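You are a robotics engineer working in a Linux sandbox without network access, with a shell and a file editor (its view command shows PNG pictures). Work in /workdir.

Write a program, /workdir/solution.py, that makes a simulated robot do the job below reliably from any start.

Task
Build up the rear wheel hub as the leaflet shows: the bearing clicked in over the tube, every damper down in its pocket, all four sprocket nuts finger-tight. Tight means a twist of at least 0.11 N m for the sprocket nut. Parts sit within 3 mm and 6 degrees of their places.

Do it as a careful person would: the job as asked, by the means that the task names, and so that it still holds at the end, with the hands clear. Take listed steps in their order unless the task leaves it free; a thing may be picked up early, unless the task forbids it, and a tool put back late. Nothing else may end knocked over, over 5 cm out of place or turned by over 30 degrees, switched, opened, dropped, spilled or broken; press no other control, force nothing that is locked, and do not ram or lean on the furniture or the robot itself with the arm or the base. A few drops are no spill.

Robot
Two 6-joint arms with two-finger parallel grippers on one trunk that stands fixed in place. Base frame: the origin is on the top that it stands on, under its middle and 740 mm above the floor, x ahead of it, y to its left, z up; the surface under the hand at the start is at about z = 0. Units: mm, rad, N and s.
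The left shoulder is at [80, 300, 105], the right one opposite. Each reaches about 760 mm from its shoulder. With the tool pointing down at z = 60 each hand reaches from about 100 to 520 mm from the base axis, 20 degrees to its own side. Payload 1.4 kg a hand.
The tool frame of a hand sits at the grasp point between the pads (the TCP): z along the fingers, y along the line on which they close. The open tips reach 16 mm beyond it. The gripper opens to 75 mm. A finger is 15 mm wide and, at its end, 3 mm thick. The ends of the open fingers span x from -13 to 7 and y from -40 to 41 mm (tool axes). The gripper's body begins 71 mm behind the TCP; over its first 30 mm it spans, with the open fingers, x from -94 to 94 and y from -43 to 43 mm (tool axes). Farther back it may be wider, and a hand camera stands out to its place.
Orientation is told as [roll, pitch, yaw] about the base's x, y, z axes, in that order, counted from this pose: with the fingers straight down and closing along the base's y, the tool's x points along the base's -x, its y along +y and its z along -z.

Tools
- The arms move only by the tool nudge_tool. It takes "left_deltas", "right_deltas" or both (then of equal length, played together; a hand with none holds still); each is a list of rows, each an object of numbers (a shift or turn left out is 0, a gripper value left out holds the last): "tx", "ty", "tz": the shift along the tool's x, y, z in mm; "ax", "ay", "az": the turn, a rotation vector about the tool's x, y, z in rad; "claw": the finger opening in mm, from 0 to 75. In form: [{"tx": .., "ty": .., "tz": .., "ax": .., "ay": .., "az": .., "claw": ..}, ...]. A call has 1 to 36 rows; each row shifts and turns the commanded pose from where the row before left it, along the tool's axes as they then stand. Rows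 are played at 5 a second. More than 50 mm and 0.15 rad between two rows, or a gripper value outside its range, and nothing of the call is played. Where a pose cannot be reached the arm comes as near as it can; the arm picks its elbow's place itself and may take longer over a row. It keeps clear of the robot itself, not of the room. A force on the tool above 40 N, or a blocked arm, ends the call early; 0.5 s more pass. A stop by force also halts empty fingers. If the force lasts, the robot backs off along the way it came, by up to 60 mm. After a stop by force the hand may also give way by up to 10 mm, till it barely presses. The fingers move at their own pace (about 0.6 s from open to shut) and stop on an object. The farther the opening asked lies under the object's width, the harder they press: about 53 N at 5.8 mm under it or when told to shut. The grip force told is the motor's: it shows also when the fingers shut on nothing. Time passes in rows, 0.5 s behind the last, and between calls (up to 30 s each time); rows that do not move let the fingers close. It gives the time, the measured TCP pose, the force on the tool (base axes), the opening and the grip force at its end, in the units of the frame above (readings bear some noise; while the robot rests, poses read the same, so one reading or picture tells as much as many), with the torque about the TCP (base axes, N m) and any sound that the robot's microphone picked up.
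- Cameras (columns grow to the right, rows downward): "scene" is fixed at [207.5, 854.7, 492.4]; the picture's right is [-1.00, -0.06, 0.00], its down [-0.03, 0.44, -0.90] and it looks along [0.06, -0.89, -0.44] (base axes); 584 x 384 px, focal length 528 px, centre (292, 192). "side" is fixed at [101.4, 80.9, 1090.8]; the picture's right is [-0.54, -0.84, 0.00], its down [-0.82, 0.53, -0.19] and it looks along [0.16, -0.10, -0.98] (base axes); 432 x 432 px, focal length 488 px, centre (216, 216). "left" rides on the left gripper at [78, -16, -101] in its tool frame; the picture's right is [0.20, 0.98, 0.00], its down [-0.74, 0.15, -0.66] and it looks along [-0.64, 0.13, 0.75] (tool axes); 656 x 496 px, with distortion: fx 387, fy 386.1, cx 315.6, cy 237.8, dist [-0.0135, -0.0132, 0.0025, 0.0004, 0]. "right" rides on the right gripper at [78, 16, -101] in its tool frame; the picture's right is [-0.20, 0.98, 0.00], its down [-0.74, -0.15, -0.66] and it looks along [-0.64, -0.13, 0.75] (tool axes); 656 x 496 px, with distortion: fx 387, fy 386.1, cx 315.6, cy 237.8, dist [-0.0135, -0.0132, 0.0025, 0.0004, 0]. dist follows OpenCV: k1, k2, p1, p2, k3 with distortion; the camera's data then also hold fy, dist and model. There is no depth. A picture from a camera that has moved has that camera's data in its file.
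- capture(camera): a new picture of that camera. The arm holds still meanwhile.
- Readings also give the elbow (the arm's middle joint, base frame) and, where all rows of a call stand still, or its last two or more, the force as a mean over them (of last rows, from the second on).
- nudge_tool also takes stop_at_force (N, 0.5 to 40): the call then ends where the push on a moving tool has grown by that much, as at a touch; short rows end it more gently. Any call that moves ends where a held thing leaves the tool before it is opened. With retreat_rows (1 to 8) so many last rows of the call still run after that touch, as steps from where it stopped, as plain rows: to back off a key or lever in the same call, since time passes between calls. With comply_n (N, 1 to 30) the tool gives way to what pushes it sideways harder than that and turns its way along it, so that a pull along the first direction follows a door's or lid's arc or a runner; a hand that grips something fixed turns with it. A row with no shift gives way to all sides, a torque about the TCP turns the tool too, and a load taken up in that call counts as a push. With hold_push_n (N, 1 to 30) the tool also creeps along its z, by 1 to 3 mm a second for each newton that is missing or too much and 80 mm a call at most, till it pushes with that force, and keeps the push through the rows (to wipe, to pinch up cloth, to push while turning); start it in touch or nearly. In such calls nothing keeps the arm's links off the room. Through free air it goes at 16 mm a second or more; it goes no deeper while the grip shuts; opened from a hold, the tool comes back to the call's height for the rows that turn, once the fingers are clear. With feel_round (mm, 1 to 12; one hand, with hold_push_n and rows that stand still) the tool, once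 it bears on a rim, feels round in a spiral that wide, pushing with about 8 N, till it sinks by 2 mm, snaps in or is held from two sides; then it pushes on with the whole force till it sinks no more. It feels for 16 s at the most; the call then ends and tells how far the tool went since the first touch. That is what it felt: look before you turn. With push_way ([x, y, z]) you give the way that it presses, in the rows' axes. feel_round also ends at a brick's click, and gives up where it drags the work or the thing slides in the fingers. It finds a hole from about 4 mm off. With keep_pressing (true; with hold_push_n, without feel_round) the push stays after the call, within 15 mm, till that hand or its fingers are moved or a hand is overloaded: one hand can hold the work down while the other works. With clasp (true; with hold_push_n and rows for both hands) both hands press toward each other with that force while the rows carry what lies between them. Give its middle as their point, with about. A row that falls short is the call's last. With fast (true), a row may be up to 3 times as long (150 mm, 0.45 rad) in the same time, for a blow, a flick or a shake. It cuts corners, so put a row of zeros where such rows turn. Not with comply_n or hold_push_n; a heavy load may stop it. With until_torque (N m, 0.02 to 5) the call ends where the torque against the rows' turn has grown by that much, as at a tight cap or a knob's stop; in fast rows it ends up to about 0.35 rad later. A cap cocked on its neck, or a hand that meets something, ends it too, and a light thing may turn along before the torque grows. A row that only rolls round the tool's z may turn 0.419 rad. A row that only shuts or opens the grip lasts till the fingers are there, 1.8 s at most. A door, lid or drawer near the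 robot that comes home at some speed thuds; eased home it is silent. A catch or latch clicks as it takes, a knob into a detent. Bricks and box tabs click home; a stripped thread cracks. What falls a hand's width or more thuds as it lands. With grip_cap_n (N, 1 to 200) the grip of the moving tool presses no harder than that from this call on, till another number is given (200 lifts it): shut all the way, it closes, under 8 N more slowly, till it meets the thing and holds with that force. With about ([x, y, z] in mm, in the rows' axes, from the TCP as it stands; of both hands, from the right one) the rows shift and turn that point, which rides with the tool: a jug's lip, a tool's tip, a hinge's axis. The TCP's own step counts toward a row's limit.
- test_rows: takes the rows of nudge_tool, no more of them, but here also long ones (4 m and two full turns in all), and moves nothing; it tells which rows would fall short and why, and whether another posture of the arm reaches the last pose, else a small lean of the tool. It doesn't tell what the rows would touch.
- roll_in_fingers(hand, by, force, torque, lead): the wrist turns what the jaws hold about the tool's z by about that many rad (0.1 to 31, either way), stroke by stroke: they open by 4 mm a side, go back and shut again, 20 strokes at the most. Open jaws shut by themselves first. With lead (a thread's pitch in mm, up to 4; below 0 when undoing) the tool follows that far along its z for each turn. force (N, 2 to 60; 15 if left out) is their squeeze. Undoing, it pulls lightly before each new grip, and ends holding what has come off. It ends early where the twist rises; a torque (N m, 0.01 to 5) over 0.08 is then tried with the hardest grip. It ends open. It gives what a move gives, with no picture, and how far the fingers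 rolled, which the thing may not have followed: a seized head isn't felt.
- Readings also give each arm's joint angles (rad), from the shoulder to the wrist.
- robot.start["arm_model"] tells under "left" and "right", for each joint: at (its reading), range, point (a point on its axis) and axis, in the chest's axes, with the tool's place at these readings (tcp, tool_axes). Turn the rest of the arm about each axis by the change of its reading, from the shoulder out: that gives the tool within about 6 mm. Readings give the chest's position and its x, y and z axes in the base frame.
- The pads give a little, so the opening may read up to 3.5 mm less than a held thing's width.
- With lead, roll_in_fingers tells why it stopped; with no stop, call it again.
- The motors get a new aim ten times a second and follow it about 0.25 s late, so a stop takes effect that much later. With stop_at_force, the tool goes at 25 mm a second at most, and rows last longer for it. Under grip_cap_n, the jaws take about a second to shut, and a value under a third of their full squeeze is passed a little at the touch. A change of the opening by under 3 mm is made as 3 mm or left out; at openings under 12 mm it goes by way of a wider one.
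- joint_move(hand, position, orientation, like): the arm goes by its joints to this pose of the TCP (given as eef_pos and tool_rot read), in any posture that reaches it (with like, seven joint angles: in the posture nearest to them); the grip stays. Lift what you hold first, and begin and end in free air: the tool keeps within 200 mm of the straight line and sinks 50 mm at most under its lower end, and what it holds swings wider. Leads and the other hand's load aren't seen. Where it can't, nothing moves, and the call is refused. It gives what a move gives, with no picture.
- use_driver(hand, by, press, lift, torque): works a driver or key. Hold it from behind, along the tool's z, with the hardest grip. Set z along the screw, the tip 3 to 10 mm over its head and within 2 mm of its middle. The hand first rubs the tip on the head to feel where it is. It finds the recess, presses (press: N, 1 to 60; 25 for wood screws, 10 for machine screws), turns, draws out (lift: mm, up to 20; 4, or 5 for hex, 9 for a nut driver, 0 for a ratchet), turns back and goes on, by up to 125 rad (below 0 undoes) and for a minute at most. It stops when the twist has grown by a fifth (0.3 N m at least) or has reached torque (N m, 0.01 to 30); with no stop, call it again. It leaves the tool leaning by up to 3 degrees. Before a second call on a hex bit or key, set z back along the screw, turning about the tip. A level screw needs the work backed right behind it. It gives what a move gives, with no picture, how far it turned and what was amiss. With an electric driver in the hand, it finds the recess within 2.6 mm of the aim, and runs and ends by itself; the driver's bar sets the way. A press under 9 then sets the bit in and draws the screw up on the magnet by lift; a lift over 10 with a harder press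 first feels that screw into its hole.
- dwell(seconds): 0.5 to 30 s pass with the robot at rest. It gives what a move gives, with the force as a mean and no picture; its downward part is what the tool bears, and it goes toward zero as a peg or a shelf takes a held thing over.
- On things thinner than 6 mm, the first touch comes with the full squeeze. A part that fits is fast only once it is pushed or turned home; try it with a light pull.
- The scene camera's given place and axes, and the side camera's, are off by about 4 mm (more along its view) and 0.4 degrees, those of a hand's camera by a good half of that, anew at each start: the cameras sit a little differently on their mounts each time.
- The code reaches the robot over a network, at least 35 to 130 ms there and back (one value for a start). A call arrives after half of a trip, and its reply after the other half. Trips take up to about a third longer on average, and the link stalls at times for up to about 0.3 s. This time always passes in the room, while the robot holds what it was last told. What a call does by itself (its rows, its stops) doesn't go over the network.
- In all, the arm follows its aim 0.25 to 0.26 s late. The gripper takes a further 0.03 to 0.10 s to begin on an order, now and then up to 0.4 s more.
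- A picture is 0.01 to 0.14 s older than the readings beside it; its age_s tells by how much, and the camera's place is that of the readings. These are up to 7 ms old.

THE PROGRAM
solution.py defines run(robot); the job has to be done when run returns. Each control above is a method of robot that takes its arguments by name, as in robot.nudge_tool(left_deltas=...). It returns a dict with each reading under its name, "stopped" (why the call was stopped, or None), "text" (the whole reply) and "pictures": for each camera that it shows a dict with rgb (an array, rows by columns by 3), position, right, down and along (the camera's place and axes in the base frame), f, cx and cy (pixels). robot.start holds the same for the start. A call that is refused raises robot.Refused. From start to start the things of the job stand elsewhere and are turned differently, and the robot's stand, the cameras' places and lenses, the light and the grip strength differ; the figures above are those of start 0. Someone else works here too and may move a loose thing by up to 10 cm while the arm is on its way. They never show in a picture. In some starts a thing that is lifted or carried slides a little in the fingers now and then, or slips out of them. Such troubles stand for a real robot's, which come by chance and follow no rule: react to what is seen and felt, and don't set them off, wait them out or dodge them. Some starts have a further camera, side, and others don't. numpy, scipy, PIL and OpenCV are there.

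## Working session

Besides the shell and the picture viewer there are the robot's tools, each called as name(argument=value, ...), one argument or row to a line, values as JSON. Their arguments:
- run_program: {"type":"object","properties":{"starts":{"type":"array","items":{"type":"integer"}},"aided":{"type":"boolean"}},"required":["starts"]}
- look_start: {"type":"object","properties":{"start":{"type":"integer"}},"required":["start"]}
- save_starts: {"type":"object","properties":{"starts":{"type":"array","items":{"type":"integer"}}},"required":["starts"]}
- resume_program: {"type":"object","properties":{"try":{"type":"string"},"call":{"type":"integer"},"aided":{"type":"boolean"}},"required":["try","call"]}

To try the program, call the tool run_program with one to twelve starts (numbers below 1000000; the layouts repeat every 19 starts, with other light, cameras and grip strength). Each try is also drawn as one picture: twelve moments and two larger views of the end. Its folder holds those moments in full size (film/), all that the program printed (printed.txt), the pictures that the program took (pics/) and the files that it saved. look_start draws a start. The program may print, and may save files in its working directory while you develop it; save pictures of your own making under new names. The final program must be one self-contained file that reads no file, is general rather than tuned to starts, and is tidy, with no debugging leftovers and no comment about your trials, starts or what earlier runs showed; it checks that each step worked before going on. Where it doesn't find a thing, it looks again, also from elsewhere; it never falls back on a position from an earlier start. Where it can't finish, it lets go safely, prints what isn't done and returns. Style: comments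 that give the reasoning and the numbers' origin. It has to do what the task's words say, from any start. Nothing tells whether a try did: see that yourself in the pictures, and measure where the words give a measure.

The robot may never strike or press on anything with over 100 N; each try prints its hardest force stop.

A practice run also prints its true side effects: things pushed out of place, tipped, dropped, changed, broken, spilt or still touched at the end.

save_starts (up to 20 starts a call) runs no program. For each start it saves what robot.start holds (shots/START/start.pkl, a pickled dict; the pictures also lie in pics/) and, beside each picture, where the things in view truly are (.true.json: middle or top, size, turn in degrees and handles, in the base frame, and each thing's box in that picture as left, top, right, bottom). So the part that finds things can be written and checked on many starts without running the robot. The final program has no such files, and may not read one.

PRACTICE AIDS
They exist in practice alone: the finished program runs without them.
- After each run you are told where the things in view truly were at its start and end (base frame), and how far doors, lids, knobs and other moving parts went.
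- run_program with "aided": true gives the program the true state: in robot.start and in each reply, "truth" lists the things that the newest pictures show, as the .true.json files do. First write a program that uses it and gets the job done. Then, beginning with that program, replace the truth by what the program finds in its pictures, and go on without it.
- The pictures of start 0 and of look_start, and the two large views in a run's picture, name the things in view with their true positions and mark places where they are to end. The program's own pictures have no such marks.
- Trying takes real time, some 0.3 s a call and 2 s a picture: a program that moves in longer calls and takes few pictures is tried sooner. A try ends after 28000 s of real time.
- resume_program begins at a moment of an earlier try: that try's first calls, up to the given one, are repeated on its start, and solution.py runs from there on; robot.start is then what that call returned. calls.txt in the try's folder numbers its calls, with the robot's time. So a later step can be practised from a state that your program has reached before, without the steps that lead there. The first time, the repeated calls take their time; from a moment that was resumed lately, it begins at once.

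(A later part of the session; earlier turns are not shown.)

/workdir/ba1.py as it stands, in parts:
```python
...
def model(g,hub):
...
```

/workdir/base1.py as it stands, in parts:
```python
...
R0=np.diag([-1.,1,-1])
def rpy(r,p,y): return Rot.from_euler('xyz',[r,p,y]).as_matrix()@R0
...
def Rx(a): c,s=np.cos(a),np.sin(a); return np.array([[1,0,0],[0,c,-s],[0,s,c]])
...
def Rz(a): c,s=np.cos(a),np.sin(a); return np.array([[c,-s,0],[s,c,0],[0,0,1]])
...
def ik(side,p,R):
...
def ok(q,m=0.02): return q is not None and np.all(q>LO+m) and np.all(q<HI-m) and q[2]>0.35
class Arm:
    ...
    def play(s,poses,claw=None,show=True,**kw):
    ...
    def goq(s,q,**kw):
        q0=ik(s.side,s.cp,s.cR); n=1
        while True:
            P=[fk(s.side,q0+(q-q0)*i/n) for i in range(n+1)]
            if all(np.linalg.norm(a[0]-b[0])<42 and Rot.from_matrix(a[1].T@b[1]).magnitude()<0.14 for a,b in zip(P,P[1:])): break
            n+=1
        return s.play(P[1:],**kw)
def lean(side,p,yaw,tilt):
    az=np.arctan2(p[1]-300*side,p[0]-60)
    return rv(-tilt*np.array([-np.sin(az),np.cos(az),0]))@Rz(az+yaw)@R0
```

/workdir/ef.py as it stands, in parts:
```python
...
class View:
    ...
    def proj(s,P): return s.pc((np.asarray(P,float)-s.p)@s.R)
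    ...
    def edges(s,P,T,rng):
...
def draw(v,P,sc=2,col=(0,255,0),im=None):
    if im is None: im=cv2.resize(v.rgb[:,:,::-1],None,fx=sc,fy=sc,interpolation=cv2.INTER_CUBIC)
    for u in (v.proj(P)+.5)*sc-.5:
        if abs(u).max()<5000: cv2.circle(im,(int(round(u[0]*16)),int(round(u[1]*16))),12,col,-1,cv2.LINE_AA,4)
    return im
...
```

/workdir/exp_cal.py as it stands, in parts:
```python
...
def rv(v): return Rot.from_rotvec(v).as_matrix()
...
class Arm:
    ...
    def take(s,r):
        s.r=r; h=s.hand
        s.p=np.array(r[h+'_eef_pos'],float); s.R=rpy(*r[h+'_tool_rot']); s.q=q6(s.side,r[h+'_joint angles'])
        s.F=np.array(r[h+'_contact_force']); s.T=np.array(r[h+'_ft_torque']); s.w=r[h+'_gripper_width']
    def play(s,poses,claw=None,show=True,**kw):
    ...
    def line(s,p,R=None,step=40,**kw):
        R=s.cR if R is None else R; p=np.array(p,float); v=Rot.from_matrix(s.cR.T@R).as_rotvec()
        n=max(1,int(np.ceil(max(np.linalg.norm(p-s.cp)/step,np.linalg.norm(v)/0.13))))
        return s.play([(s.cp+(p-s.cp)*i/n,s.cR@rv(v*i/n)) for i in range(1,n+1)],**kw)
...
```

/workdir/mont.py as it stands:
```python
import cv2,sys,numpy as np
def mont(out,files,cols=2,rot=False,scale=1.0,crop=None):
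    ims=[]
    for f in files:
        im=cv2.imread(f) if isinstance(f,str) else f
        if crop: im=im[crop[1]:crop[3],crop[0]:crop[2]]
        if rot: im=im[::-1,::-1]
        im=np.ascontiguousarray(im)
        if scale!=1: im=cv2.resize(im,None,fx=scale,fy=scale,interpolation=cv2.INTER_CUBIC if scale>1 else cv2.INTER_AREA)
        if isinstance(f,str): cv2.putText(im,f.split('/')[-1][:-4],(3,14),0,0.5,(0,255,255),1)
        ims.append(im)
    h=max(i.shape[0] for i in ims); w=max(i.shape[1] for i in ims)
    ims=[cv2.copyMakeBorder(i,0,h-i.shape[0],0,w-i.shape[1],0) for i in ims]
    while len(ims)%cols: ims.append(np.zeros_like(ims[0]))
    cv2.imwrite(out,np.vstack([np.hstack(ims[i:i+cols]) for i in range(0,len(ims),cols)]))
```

View /workdir/v/a.png

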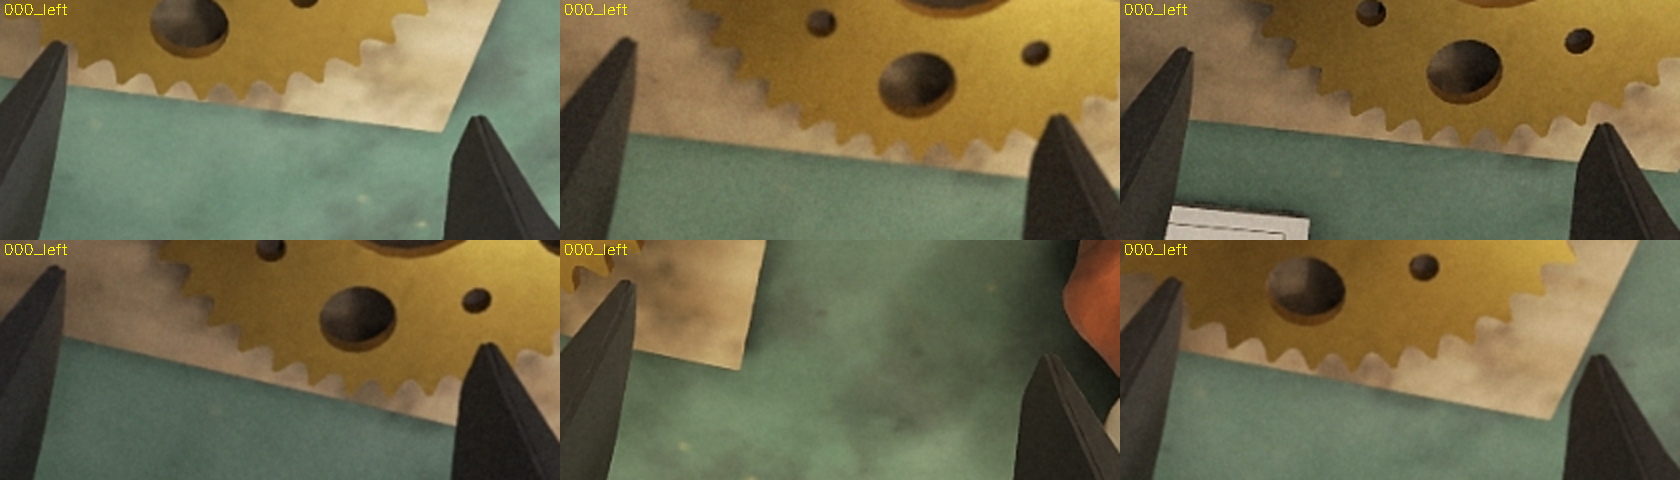

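```bash
cd /workdir
cp base1.py solution.py; cat >> solution.py <<'E'
def run(robot):
    L=Arm(robot,'left'); R=Arm(robot,'right')
    T=robot.start['truth']; shots=[]
    def shoot(A,tag,cam=None):
        r=robot.capture(camera=cam or A.hand)
        shots.append(dict(tag=tag,hand=cam or A.hand,pic=r['pictures'][cam or A.hand],p=A.p,R=A.R,q=A.q,w=A.w,both=[(B.p,B.R) for B in (L,R)]))
    def go(A,p,Rr,**k):
        q=ik(A.side,p,Rr)
        if not ok(q): print('skip',p); return False
        A.goq(q,show=False,**k); return True
    # fingers against the board / table
    for A in (R,L):
        p=np.array([250,300.*A.side,110]); go(A,p,lean(A.side,p,0,-0.1))
        for w in (75,55,35,15,0):
            A.play([(A.cp,A.cR)]*3,claw=w,show=False); shoot(A,'finger')
        A.play([(A.cp,A.cR)]*3,claw=75,show=False)
    # side views of the right gripper from the left camera
    go(R,[230,-110,150.],rpy(0,0,0))
    mR=L.R.T@View0(shots[-1]['pic']); 
    for yaw in (0,-0.8,1.57):
        go(R,[230,-110,130.],rpy(0,0,yaw))
        for p,a in (([230,120,190.],(-0.75,0,0)),):
            go(L,p,Rx(-0.95)@Rz(-1.57)@R0); shoot(R,'gripper','left')
    go(L,[250,300,150.],rpy(0,0,0))
    go(R,[300,-250,130.],rpy(0,0,0))
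    for name,near in (('black rubber damper',(339,-272)),('short black axle collar',(263,-274)),('sprocket nut',(439,-205)),('orange wheel bearing',(149,13))):
        t=min([t for t in T if t['name']==name],key=lambda t:np.hypot(t['centre'][0]-near[0],t['centre'][1]-near[1])); c=np.array(t['centre'])
        for yaw,tilt,z in ((0,0,100),(0,0,62),(1.5,0,62),(-1.5,0,62),(0,.4,70),(0,-.15,62)):
            if name[0]=='o' and (abs(yaw)>1): z=100
            p=np.array([c[0],c[1],z]); Rr=lean(-1,p,yaw,tilt)
            p=p+Rr[:,0]*5*np.array([1,1,0])-Rr[:,2]*np.array([1,1,0])*(z-c[2])
            if go(R,p,Rr): shoot(R,name)
        go(R,[c[0],c[1],130],lean(-1,c,0,0))
    pickle.dump(dict(shots=shots),open('data.pkl','wb'))
def View0(p): return np.array([p['right'],p['down'],p['along']]).T
E
python3 -c "
from base1 import *
print(ik(1,[230,120,190.],Rx(-0.95)@Rz(-1.57)@R0), (Rx(-0.95)@Rz(-1.57)@R0).round(2))
for y in (0,-.8,1.57): print(ik(-1,[230,-110,130.],rpy(0,0,y)))"
```

```text
[-0.39314999 -0.46637764  2.08938069  1.02677572 -0.85011682 -0.95060022] [[-0.    1.    0.  ]
 [ 0.58  0.   -0.81]
 [-0.81 -0.   -0.58]]
[ 0.7255982   0.05339632  1.75095444  1.33724189 -0.         -0.7255982 ]
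[ 0.66758626 -0.062723    1.86650732  1.33780833 -0.         -1.46758626]
[ 0.94281618  0.06513249  1.73849072  1.33796944 -0.          0.62718382]
```

run_program(
  starts=[0],
  aided=true,
)

```text
start 0: the program ran to its end; ended at 104 s after 85 calls; force stops 0; side effects: none; picture: runs/005_start0/film.png
truly, at the start (base frame, mm): long distance tube middle [217.0, 50.0, 34.0], turned -81.0 degrees; black rubber damper middle [478.0, -142.0, 22.0], turned 29.0 degrees; black rubber damper middle [449.0, 37.0, 22.0], turned -144.0 degrees; black rubber damper middle [339.0, -272.0, 22.0], turned -81.0 degrees; black rubber damper middle [435.0, -333.0, 22.0], turned 110.0 degrees; sprocket carrier middle [280.0, 170.0, 33.0], turned -90.0 degrees; gold sprocket middle [392.0, 282.0, 29.0], turned -90.0 degrees; short black axle collar middle [263.0, -274.0, 24.0], turned -95.0 degrees; orange wheel bearing middle [149.0, 13.0, 6.0], turned -129.0 degrees; sprocket nut middle [390.0, -129.0, 19.0], turned 40.0 degrees; sprocket nut middle [439.0, -205.0, 19.0], turned 172.0 degrees; sprocket nut middle [197.0, -106.0, 7.0], turned -58.0 degrees; sprocket nut middle [242.0, -336.0, 19.0], turned 88.0 degrees; orange shop t-shirt middle [408.0, 583.0, 44.0], its own corners (two of the hem, then the upper outer ends) [[400.0, 677.0, 3.0], [426.0, 573.0, 2.0], [279.0, 664.0, 12.0], [467.0, 652.0, 1.0]], the middle of its top edge [376.0, 473.0, 5.0], 12% lying open; rear wheel hub middle [315.0, 10.0, 49.0], turned -90.0 degrees; hub parts board middle [350.0, 10.0, 13.0], turned -90.0 degrees
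truly, at the end (base frame, mm): long distance tube middle [183.0, 66.0, 9.0], turned -92.0 degrees; black rubber damper middle [478.0, -142.0, 22.0], turned 29.0 degrees; black rubber damper middle [449.0, 37.0, 22.0], turned -144.0 degrees; black rubber damper middle [339.0, -272.0, 22.0], turned -82.0 degrees; black rubber damper middle [435.0, -333.0, 22.0], turned 110.0 degrees; sprocket carrier middle [281.0, 179.0, 33.0], turned -87.0 degrees; gold sprocket middle [392.0, 282.0, 29.0], turned -90.0 degrees; short black axle collar middle [263.0, -274.0, 24.0], turned -95.0 degrees; orange wheel bearing middle [149.0, 13.0, 6.0], turned -129.0 degrees; sprocket nut middle [390.0, -129.0, 19.0], turned 40.0 degrees; sprocket nut middle [439.0, -205.0, 19.0], turned 172.0 degrees; sprocket nut middle [197.0, -106.0, 7.0], turned -58.0 degrees; sprocket nut middle [242.0, -336.0, 19.0], turned 88.0 degrees; rear wheel hub middle [267.0, 56.0, 49.0], turned -126.0 degrees; hub parts board middle [350.0, 10.0, 13.0], turned -90.0 degrees; orange shop t-shirt middle [408.0, 583.0, 44.0], its own corners (two of the hem, then the upper outer ends) [[400.0, 677.0, 3.0], [426.0, 573.0, 2.0], [279.0, 664.0, 12.0], [467.0, 652.0, 1.0]], the middle of its top edge [376.0, 473.0, 5.0], 12% lying open
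!! None ["right hand out of reach, approached as far as the arm can: row 12 (row 12: the arm would meet the robot's body; short by 2.0 mm and 0.105 rad)"]
skip [ 440.43751257 -204.63967363   62.        ]
skip [np.float64(439.0), np.float64(-205.0), 130]
```

```bash
cd /workdir; python3 -c "
import pickle,cv2,numpy as np
from mont import mont
D=pickle.load(open('runs/005_start0/data.pkl','rb'))['shots']
print([(i,s['tag'][-5:],s['w']) for i,s in enumerate(D)])
g=lambda i,gm=0.6: (255*(D[i]['pic']['rgb'][:,:,::-1]/255)**gm).astype(np.uint8)
mont('v/a.png',[g(i) for i in (0,2,4,10,11,12)],3,False)
mont('v/b.png',[g(i)[20:220,190:430] for i in (14,15,16,17,20,21,23,26,27,28,31,34)],4,False,2)
"
```

```text
[(0, 'inger', 75.0), (1, 'inger', 55.0), (2, 'inger', 35.0), (3, 'inger', 15.0), (4, 'inger', 0.0), (5, 'inger', 75.0), (6, 'inger', 55.0), (7, 'inger', 35.0), (8, 'inger', 15.0), (9, 'inger', 0.0), (10, 'ipper', 75.0), (11, 'ipper', 75.0), (12, 'ipper', 75.0), (13, 'amper', 75.0), (14, 'amper', 75.0), (15, 'amper', 75.0), (16, 'amper', 75.0), (17, 'amper', 75.0), (18, 'amper', 75.0), (19, 'ollar', 75.0), (20, 'ollar', 75.0), (21, 'ollar', 75.0), (22, 'ollar', 75.0), (23, 'ollar', 75.0), (24, 'ollar', 75.0), (25, 't nut', 75.0), (26, 't nut', 75.0), (27, 't nut', 75.0), (28, 't nut', 75.0), (29, 't nut', 75.0), (30, 'aring', 75.0), (31, 'aring', 75.0), (32, 'aring', 75.0), (33, 'aring', 75.0), (34, 'aring', 75.0), (35, 'aring', 74.7)]
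```

View /workdir/v/a.png

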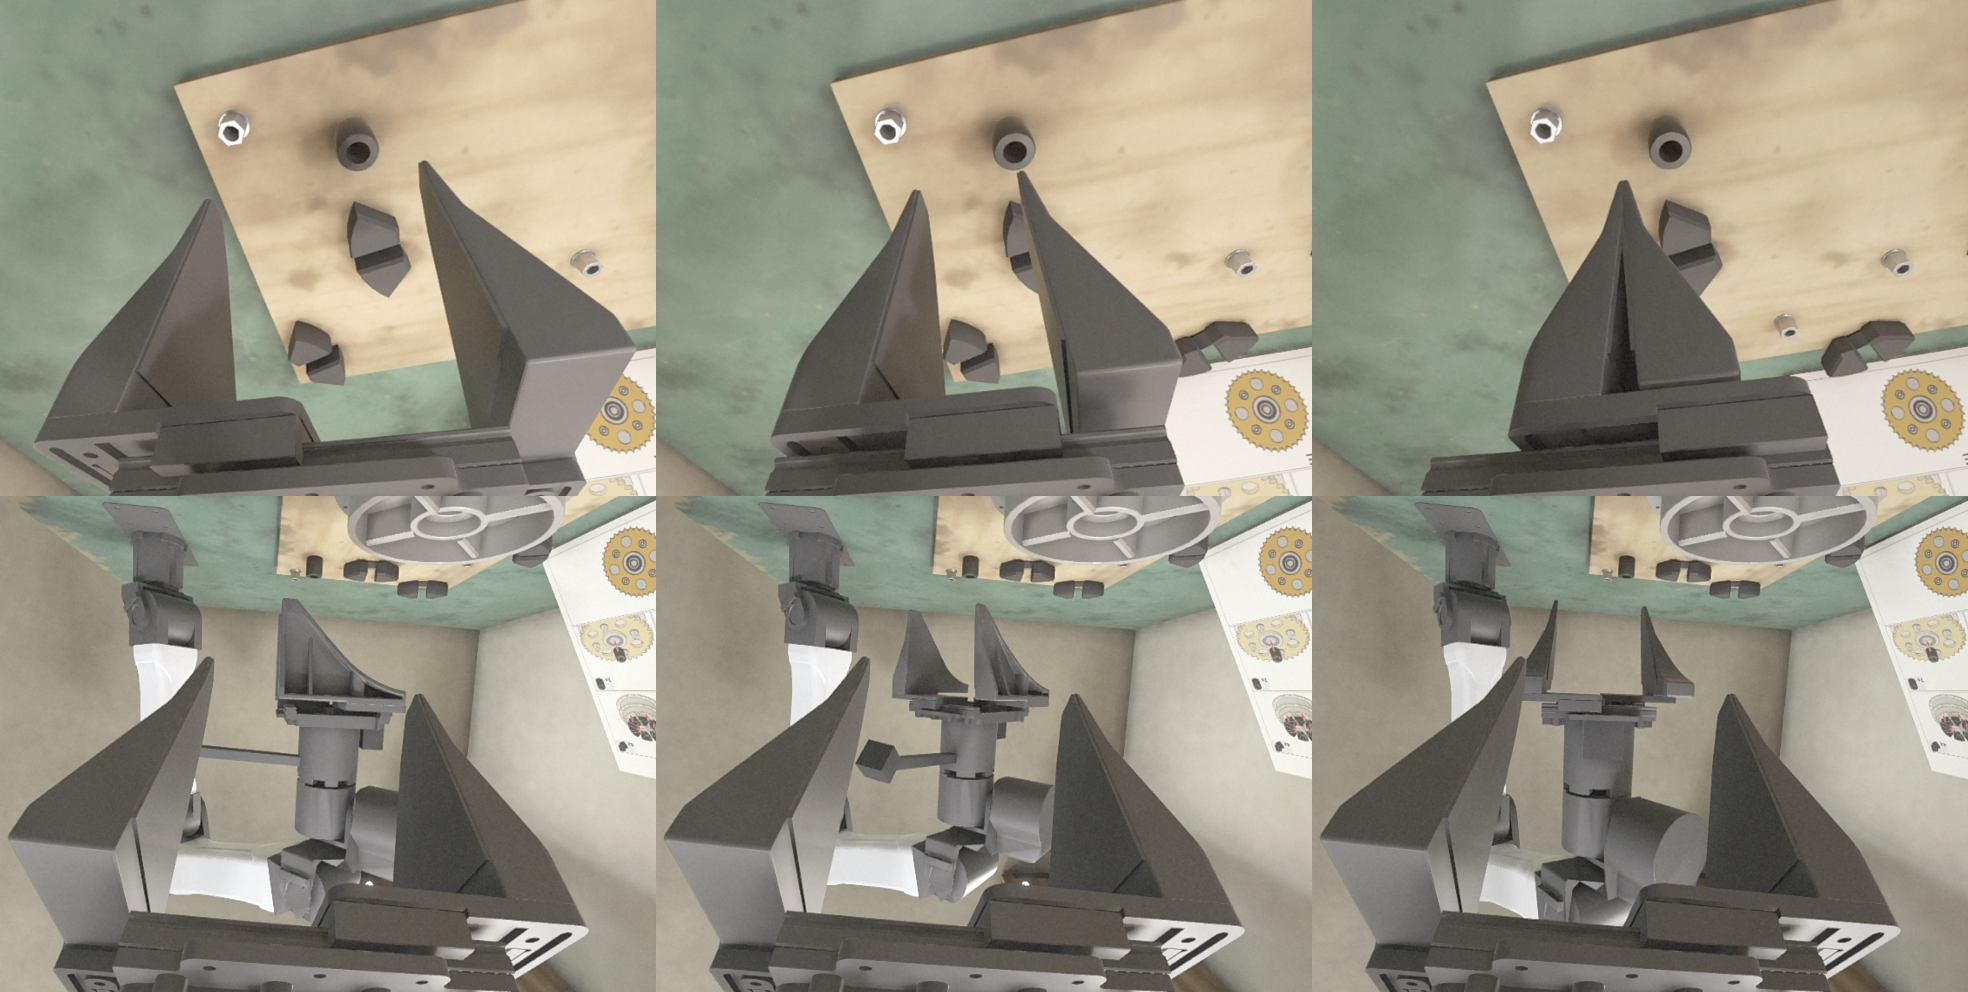

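View /workdir/v/b.png

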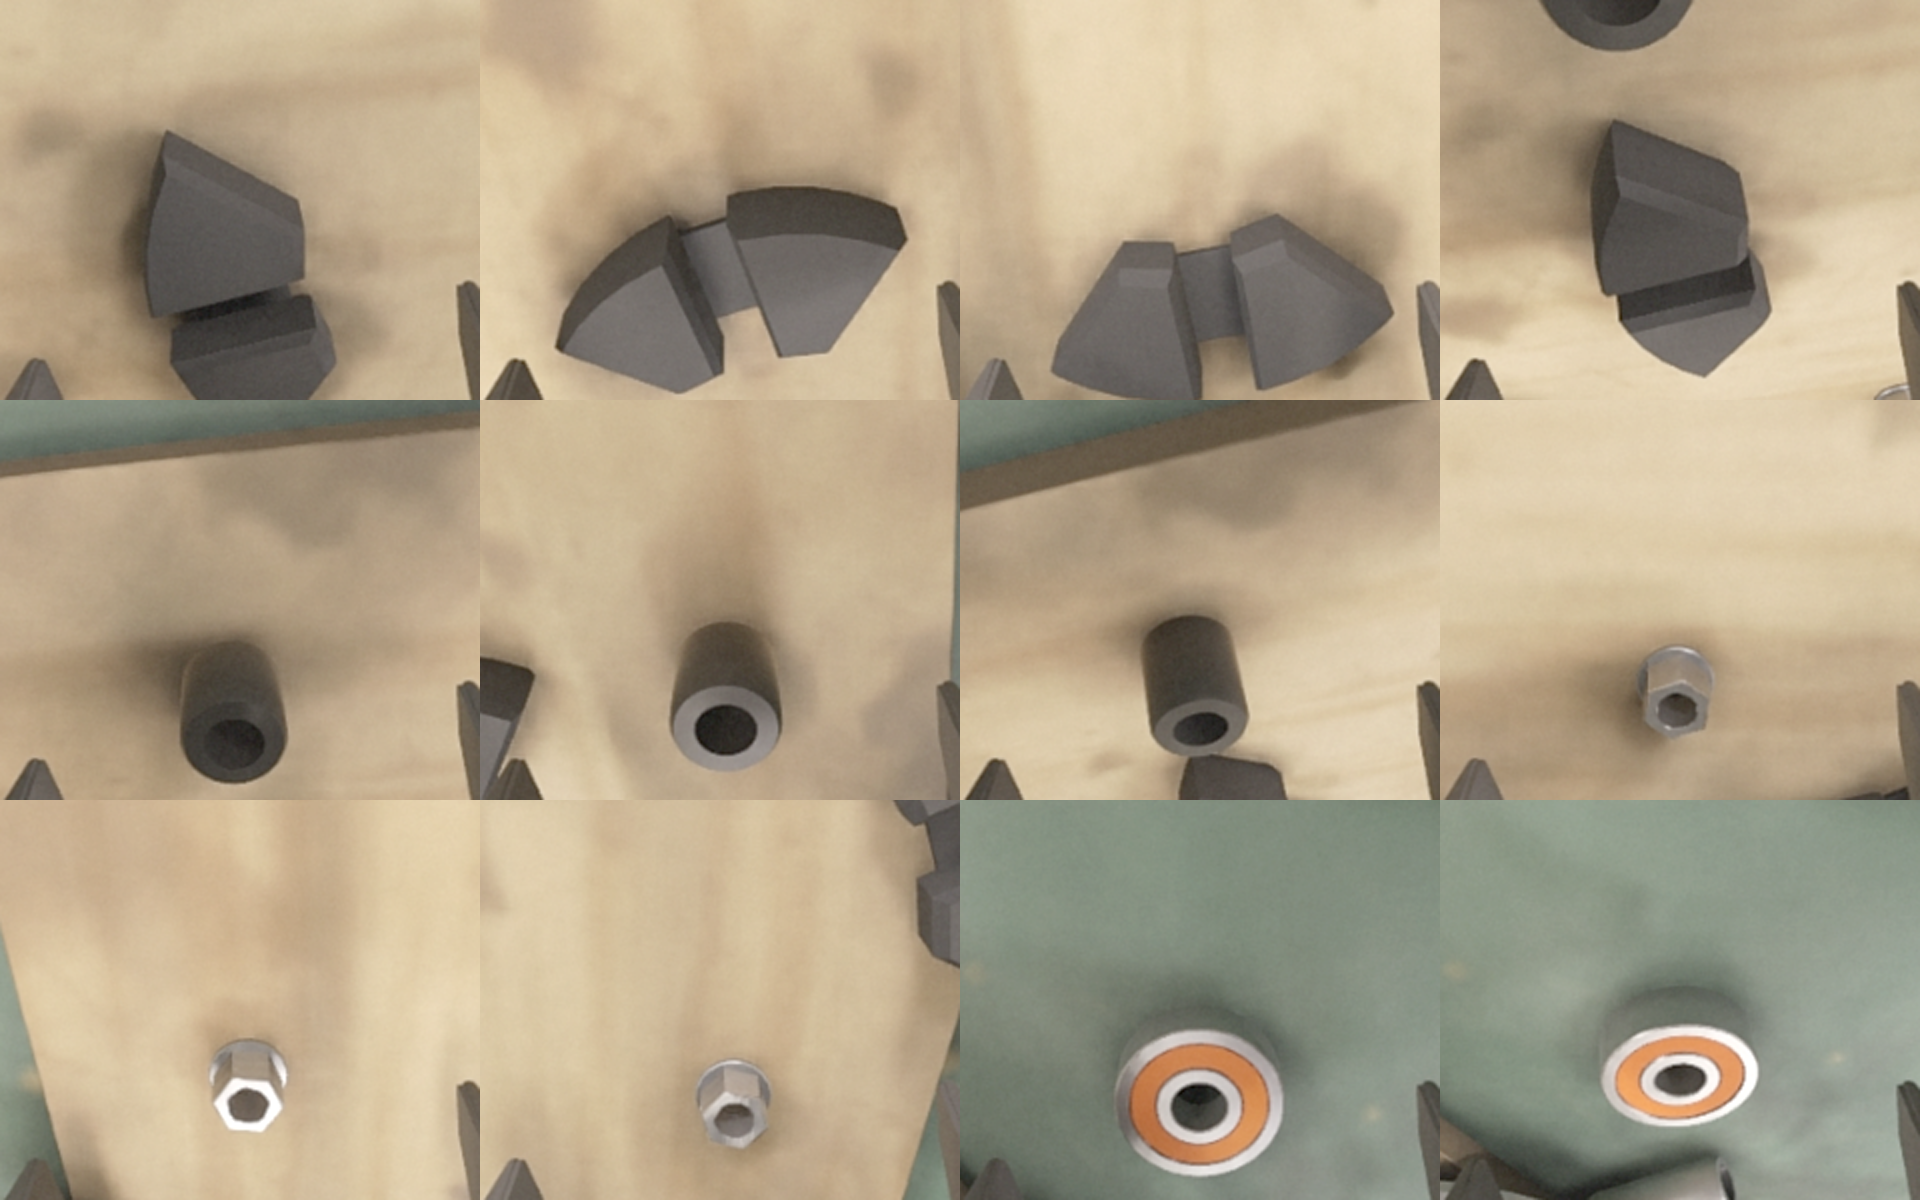

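```bash
cd /workdir
cat > fg.py <<'E'
from ef import *
from mont import mont
D=pickle.load(open('runs/005_start0/data.pkl','rb'))['shots']
def toolview(pic,p,R):
    v=View(pic); v.R=R.T@v.R; v.p=R.T@(v.p-p); v.R0=v.R.copy(); v.p0=v.p.copy(); return v
def plane(v,O,a,b,ra,rb,res):
    A,B=np.meshgrid(np.arange(*ra,res),np.arange(*rb,res))
    im=cv2.remap(v.rgb[:,:,::-1],v.proj(np.array(O)+A[...,None]*a+B[...,None]*b).astype(np.float32),None,cv2.INTER_CUBIC)
    im=(255*(im/255)**.55).astype(np.uint8); o=im.copy()
    for k in range(-100,100,10):
        c=(0,0,255) if k==0 else (255,255,0)
        u=int((k-ra[0])/res); cv2.line(o,(u,0),(u,5000),c,1); u=int((k-rb[0])/res); cv2.line(o,(0,u),(5000,u),c,1)
    return cv2.addWeighted(o,.3,im,.7,0)
if __name__=='__main__':
    X,Y,Z=np.eye(3)
    v=toolview(D[0]['pic'],D[0]['p'],D[0]['R'])
    ims=[plane(v,[0,-37.5,0],X,Z,(-70,20),(-80,20),.16),plane(v,[7,0,0],Y,Z,(-75,-25),(-80,20),.16),plane(v,[7,0,0],Y,Z,(25,75),(-80,20),.16)]
    s=D[10]; v=toolview(s['pic'],s['p'],s['R'])
    im=plane(v,[0,20,0],X,Z,(-130,130),(-290,50),.544)
    cv2.imwrite('v/a.png',np.hstack([i[:624] for i in ims+[im]]))
E
python3 fg.py
```

```text
(no output)
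```

View /workdir/v/a.png

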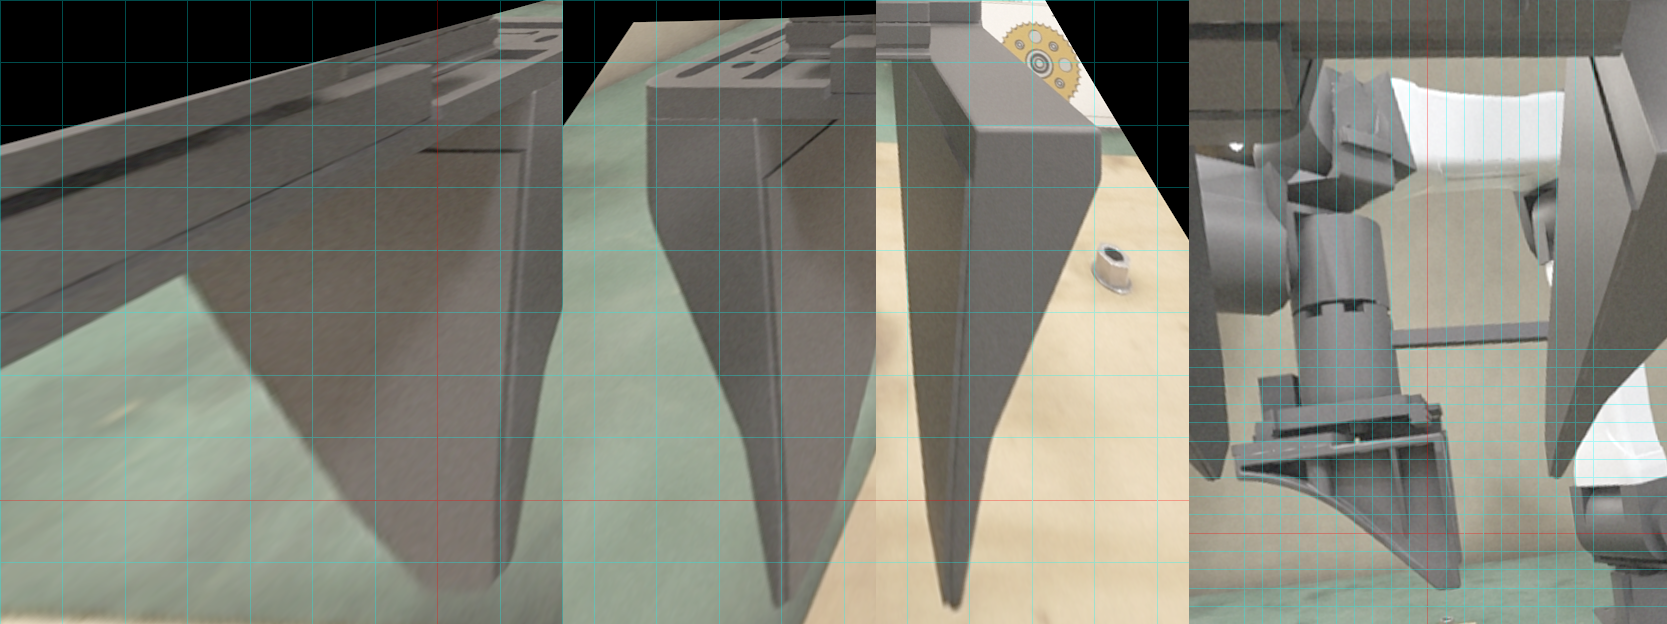

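```bash
cd /workdir; cat > fg2.py <<'E'
from fg import *
from scipy.optimize import least_squares
KB=[11,0,-15,-30]; KF=[12,2,-10,-27,-45]
g0=np.array([-5.,-13,-24,-36, 2.2,4,6.7,14,21, 14.5, 9., 7.])
def fmodel(g,w):
    l=[]
    for s in (-1,1):
        h=w/2
        if w>30 or s==0:
          for i in range(3): l.append(seg([g[i],s*h,KB[i]],[g[i+1],s*h,KB[i+1]],8))
        for i in range(4): l.append(seg([g[10],s*(h+g[4+i]),KF[i]],[g[10],s*(h+g[5+i]),KF[i+1]],8))
        l.append(seg([g[11]-4,s*(h+.5),g[9]],[g[11]-4,s*(h+1.3),g[9]],3))
    return cat(l)
V=[]
for s in range(19):
    d=pickle.load(open(f'shots/{s}/start.pkl','rb'))
    for j,h in enumerate(('left','right')):
        V.append((toolview(d['pictures'][h],np.array(d[h+'_eef_pos']),rpy(*d[h+'_tool_rot'])),d[h+'_gripper_width'],2*s+j))
for i in range(10): V.append((toolview(D[i]['pic'],D[i]['p'],D[i]['R']),D[i]['w'],1 if i<5 else 0))
X=np.zeros((38,6)); g=g0.copy()
def setp(v,x): v.p=v.p0+x[:3]; v.R=rv(x[3:]*.01)@v.R0
for rng in (10,8,5,3,2,2):
    obs=[]
    for v,w,k in V:
        setp(v,X[k]); P,T=fmodel(g,w); e,n,good,b=v.edges(P,T,rng); obs.append((e[good],n[good],good))
    def res(z):
        g=z[:12]; X=z[12:].reshape(38,6); r=[]; M={}
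        for (v,w,k),(e,n,good) in zip(V,obs):
            if w not in M: M[w]=fmodel(g,w)[0]
            setp(v,X[k]); r.append(((v.proj(M[w][good])-e)*n).sum(1))
        return np.concatenate(r+[(X/[2,2,2,.4,.4,.4]).ravel()*.3,(g-g0)*(10 if rng>5 else .05)])
    z=least_squares(res,np.r_[g,X.ravel()],loss='cauchy',f_scale=max(.4,rng/5),max_nfev=6).x; g=z[:12]; X=z[12:].reshape(38,6)
    r=res(z); print(rng,g.round(2),np.median(abs(r)).round(2),X.mean(0).round(2),X.std(0).round(2))
print(X[:4].round(2)); print('true mount sd',np.std([v.p0+X[k,:3] for v,w,k in V[:38:2]],0),np.mean([v.p0+X[k,:3] for v,w,k in V[:38:2]],0),np.mean([v.p0+X[k,:3] for v,w,k in V[1:38:2]],0),'given sd',np.std([v.p0 for v,w,k in V[:38:2]],0))
ims=[]
for i in (38,40,9):
    v,w,k=V[i]; setp(v,X[k]); ims.append(draw(v,fmodel(g,w)[0],2)[260:700,260:1060])
mont('v/a.png',ims,3,scale=.8)
E
time python3 fg2.py
```

```text
10 [ -6.04 -15.77 -26.27 -36.68   2.15   4.14   6.09  13.02  20.76  14.89   8.47   7.71] 1.27 [ 0.34  0.02 -0.22 -0.08  0.08 -0.07] [0.83 0.57 0.61 0.67 0.61 0.61]
8 [ -7.18 -17.3  -27.01 -36.83   2.3    4.23   6.13  12.77  20.5   15.31   8.07   8.54] 0.68 [ 0.43 -0.05 -0.27 -0.08  0.13 -0.02] [1.13 0.7  1.04 0.55 0.61 0.77]
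5 [ -7.52 -17.25 -27.12 -37.3    2.43   4.28   6.21  12.84  20.56  15.66   7.96   9.13] 0.43 [ 0.44 -0.05 -0.26 -0.07  0.16 -0.  ] [1.25 0.74 1.3  0.5  0.67 0.84]
3 [ -8.45 -17.75 -27.78 -38.59   2.83   4.56   6.51  13.25  20.8   16.63   8.44  11.01] 0.29 [0.46 0.15 0.26 0.15 0.72 0.02] [1.75 1.08 2.23 0.63 1.03 1.09]
2 [ -8.53 -17.75 -28.09 -39.04   2.92   4.67   6.63  13.41  20.91  16.73   8.34  11.22] 0.23 [0.48 0.15 0.3  0.14 0.75 0.02] [1.76 1.09 2.23 0.66 1.01 1.07]
2 [ -8.54 -17.75 -28.11 -39.05   2.92   4.68   6.64  13.42  20.93  16.73   8.32  11.23] 0.24 [0.48 0.15 0.3  0.14 0.75 0.01] [1.76 1.09 2.23 0.65 1.02 1.07]
[[ 2.28 -1.5  -2.36 -0.56  0.88 -1.14]
 [-0.27  2.36 -1.52  0.12  0.81  0.92]
 [ 0.79 -0.11 -0.14  0.93  0.65  1.34]
 [-1.07  1.    2.75 -0.1   0.58 -0.04]]
true mount sd [1.50042057 1.15906967 2.19664424] [  78.91210125  -16.21222958 -100.24290641] [ 77.96851236  16.45049057 -99.08951476] given sd [0.5498595  0.42331192 0.30521254]
real	0m25.013s
user	0m29.127s
sys	0m0.793s
```

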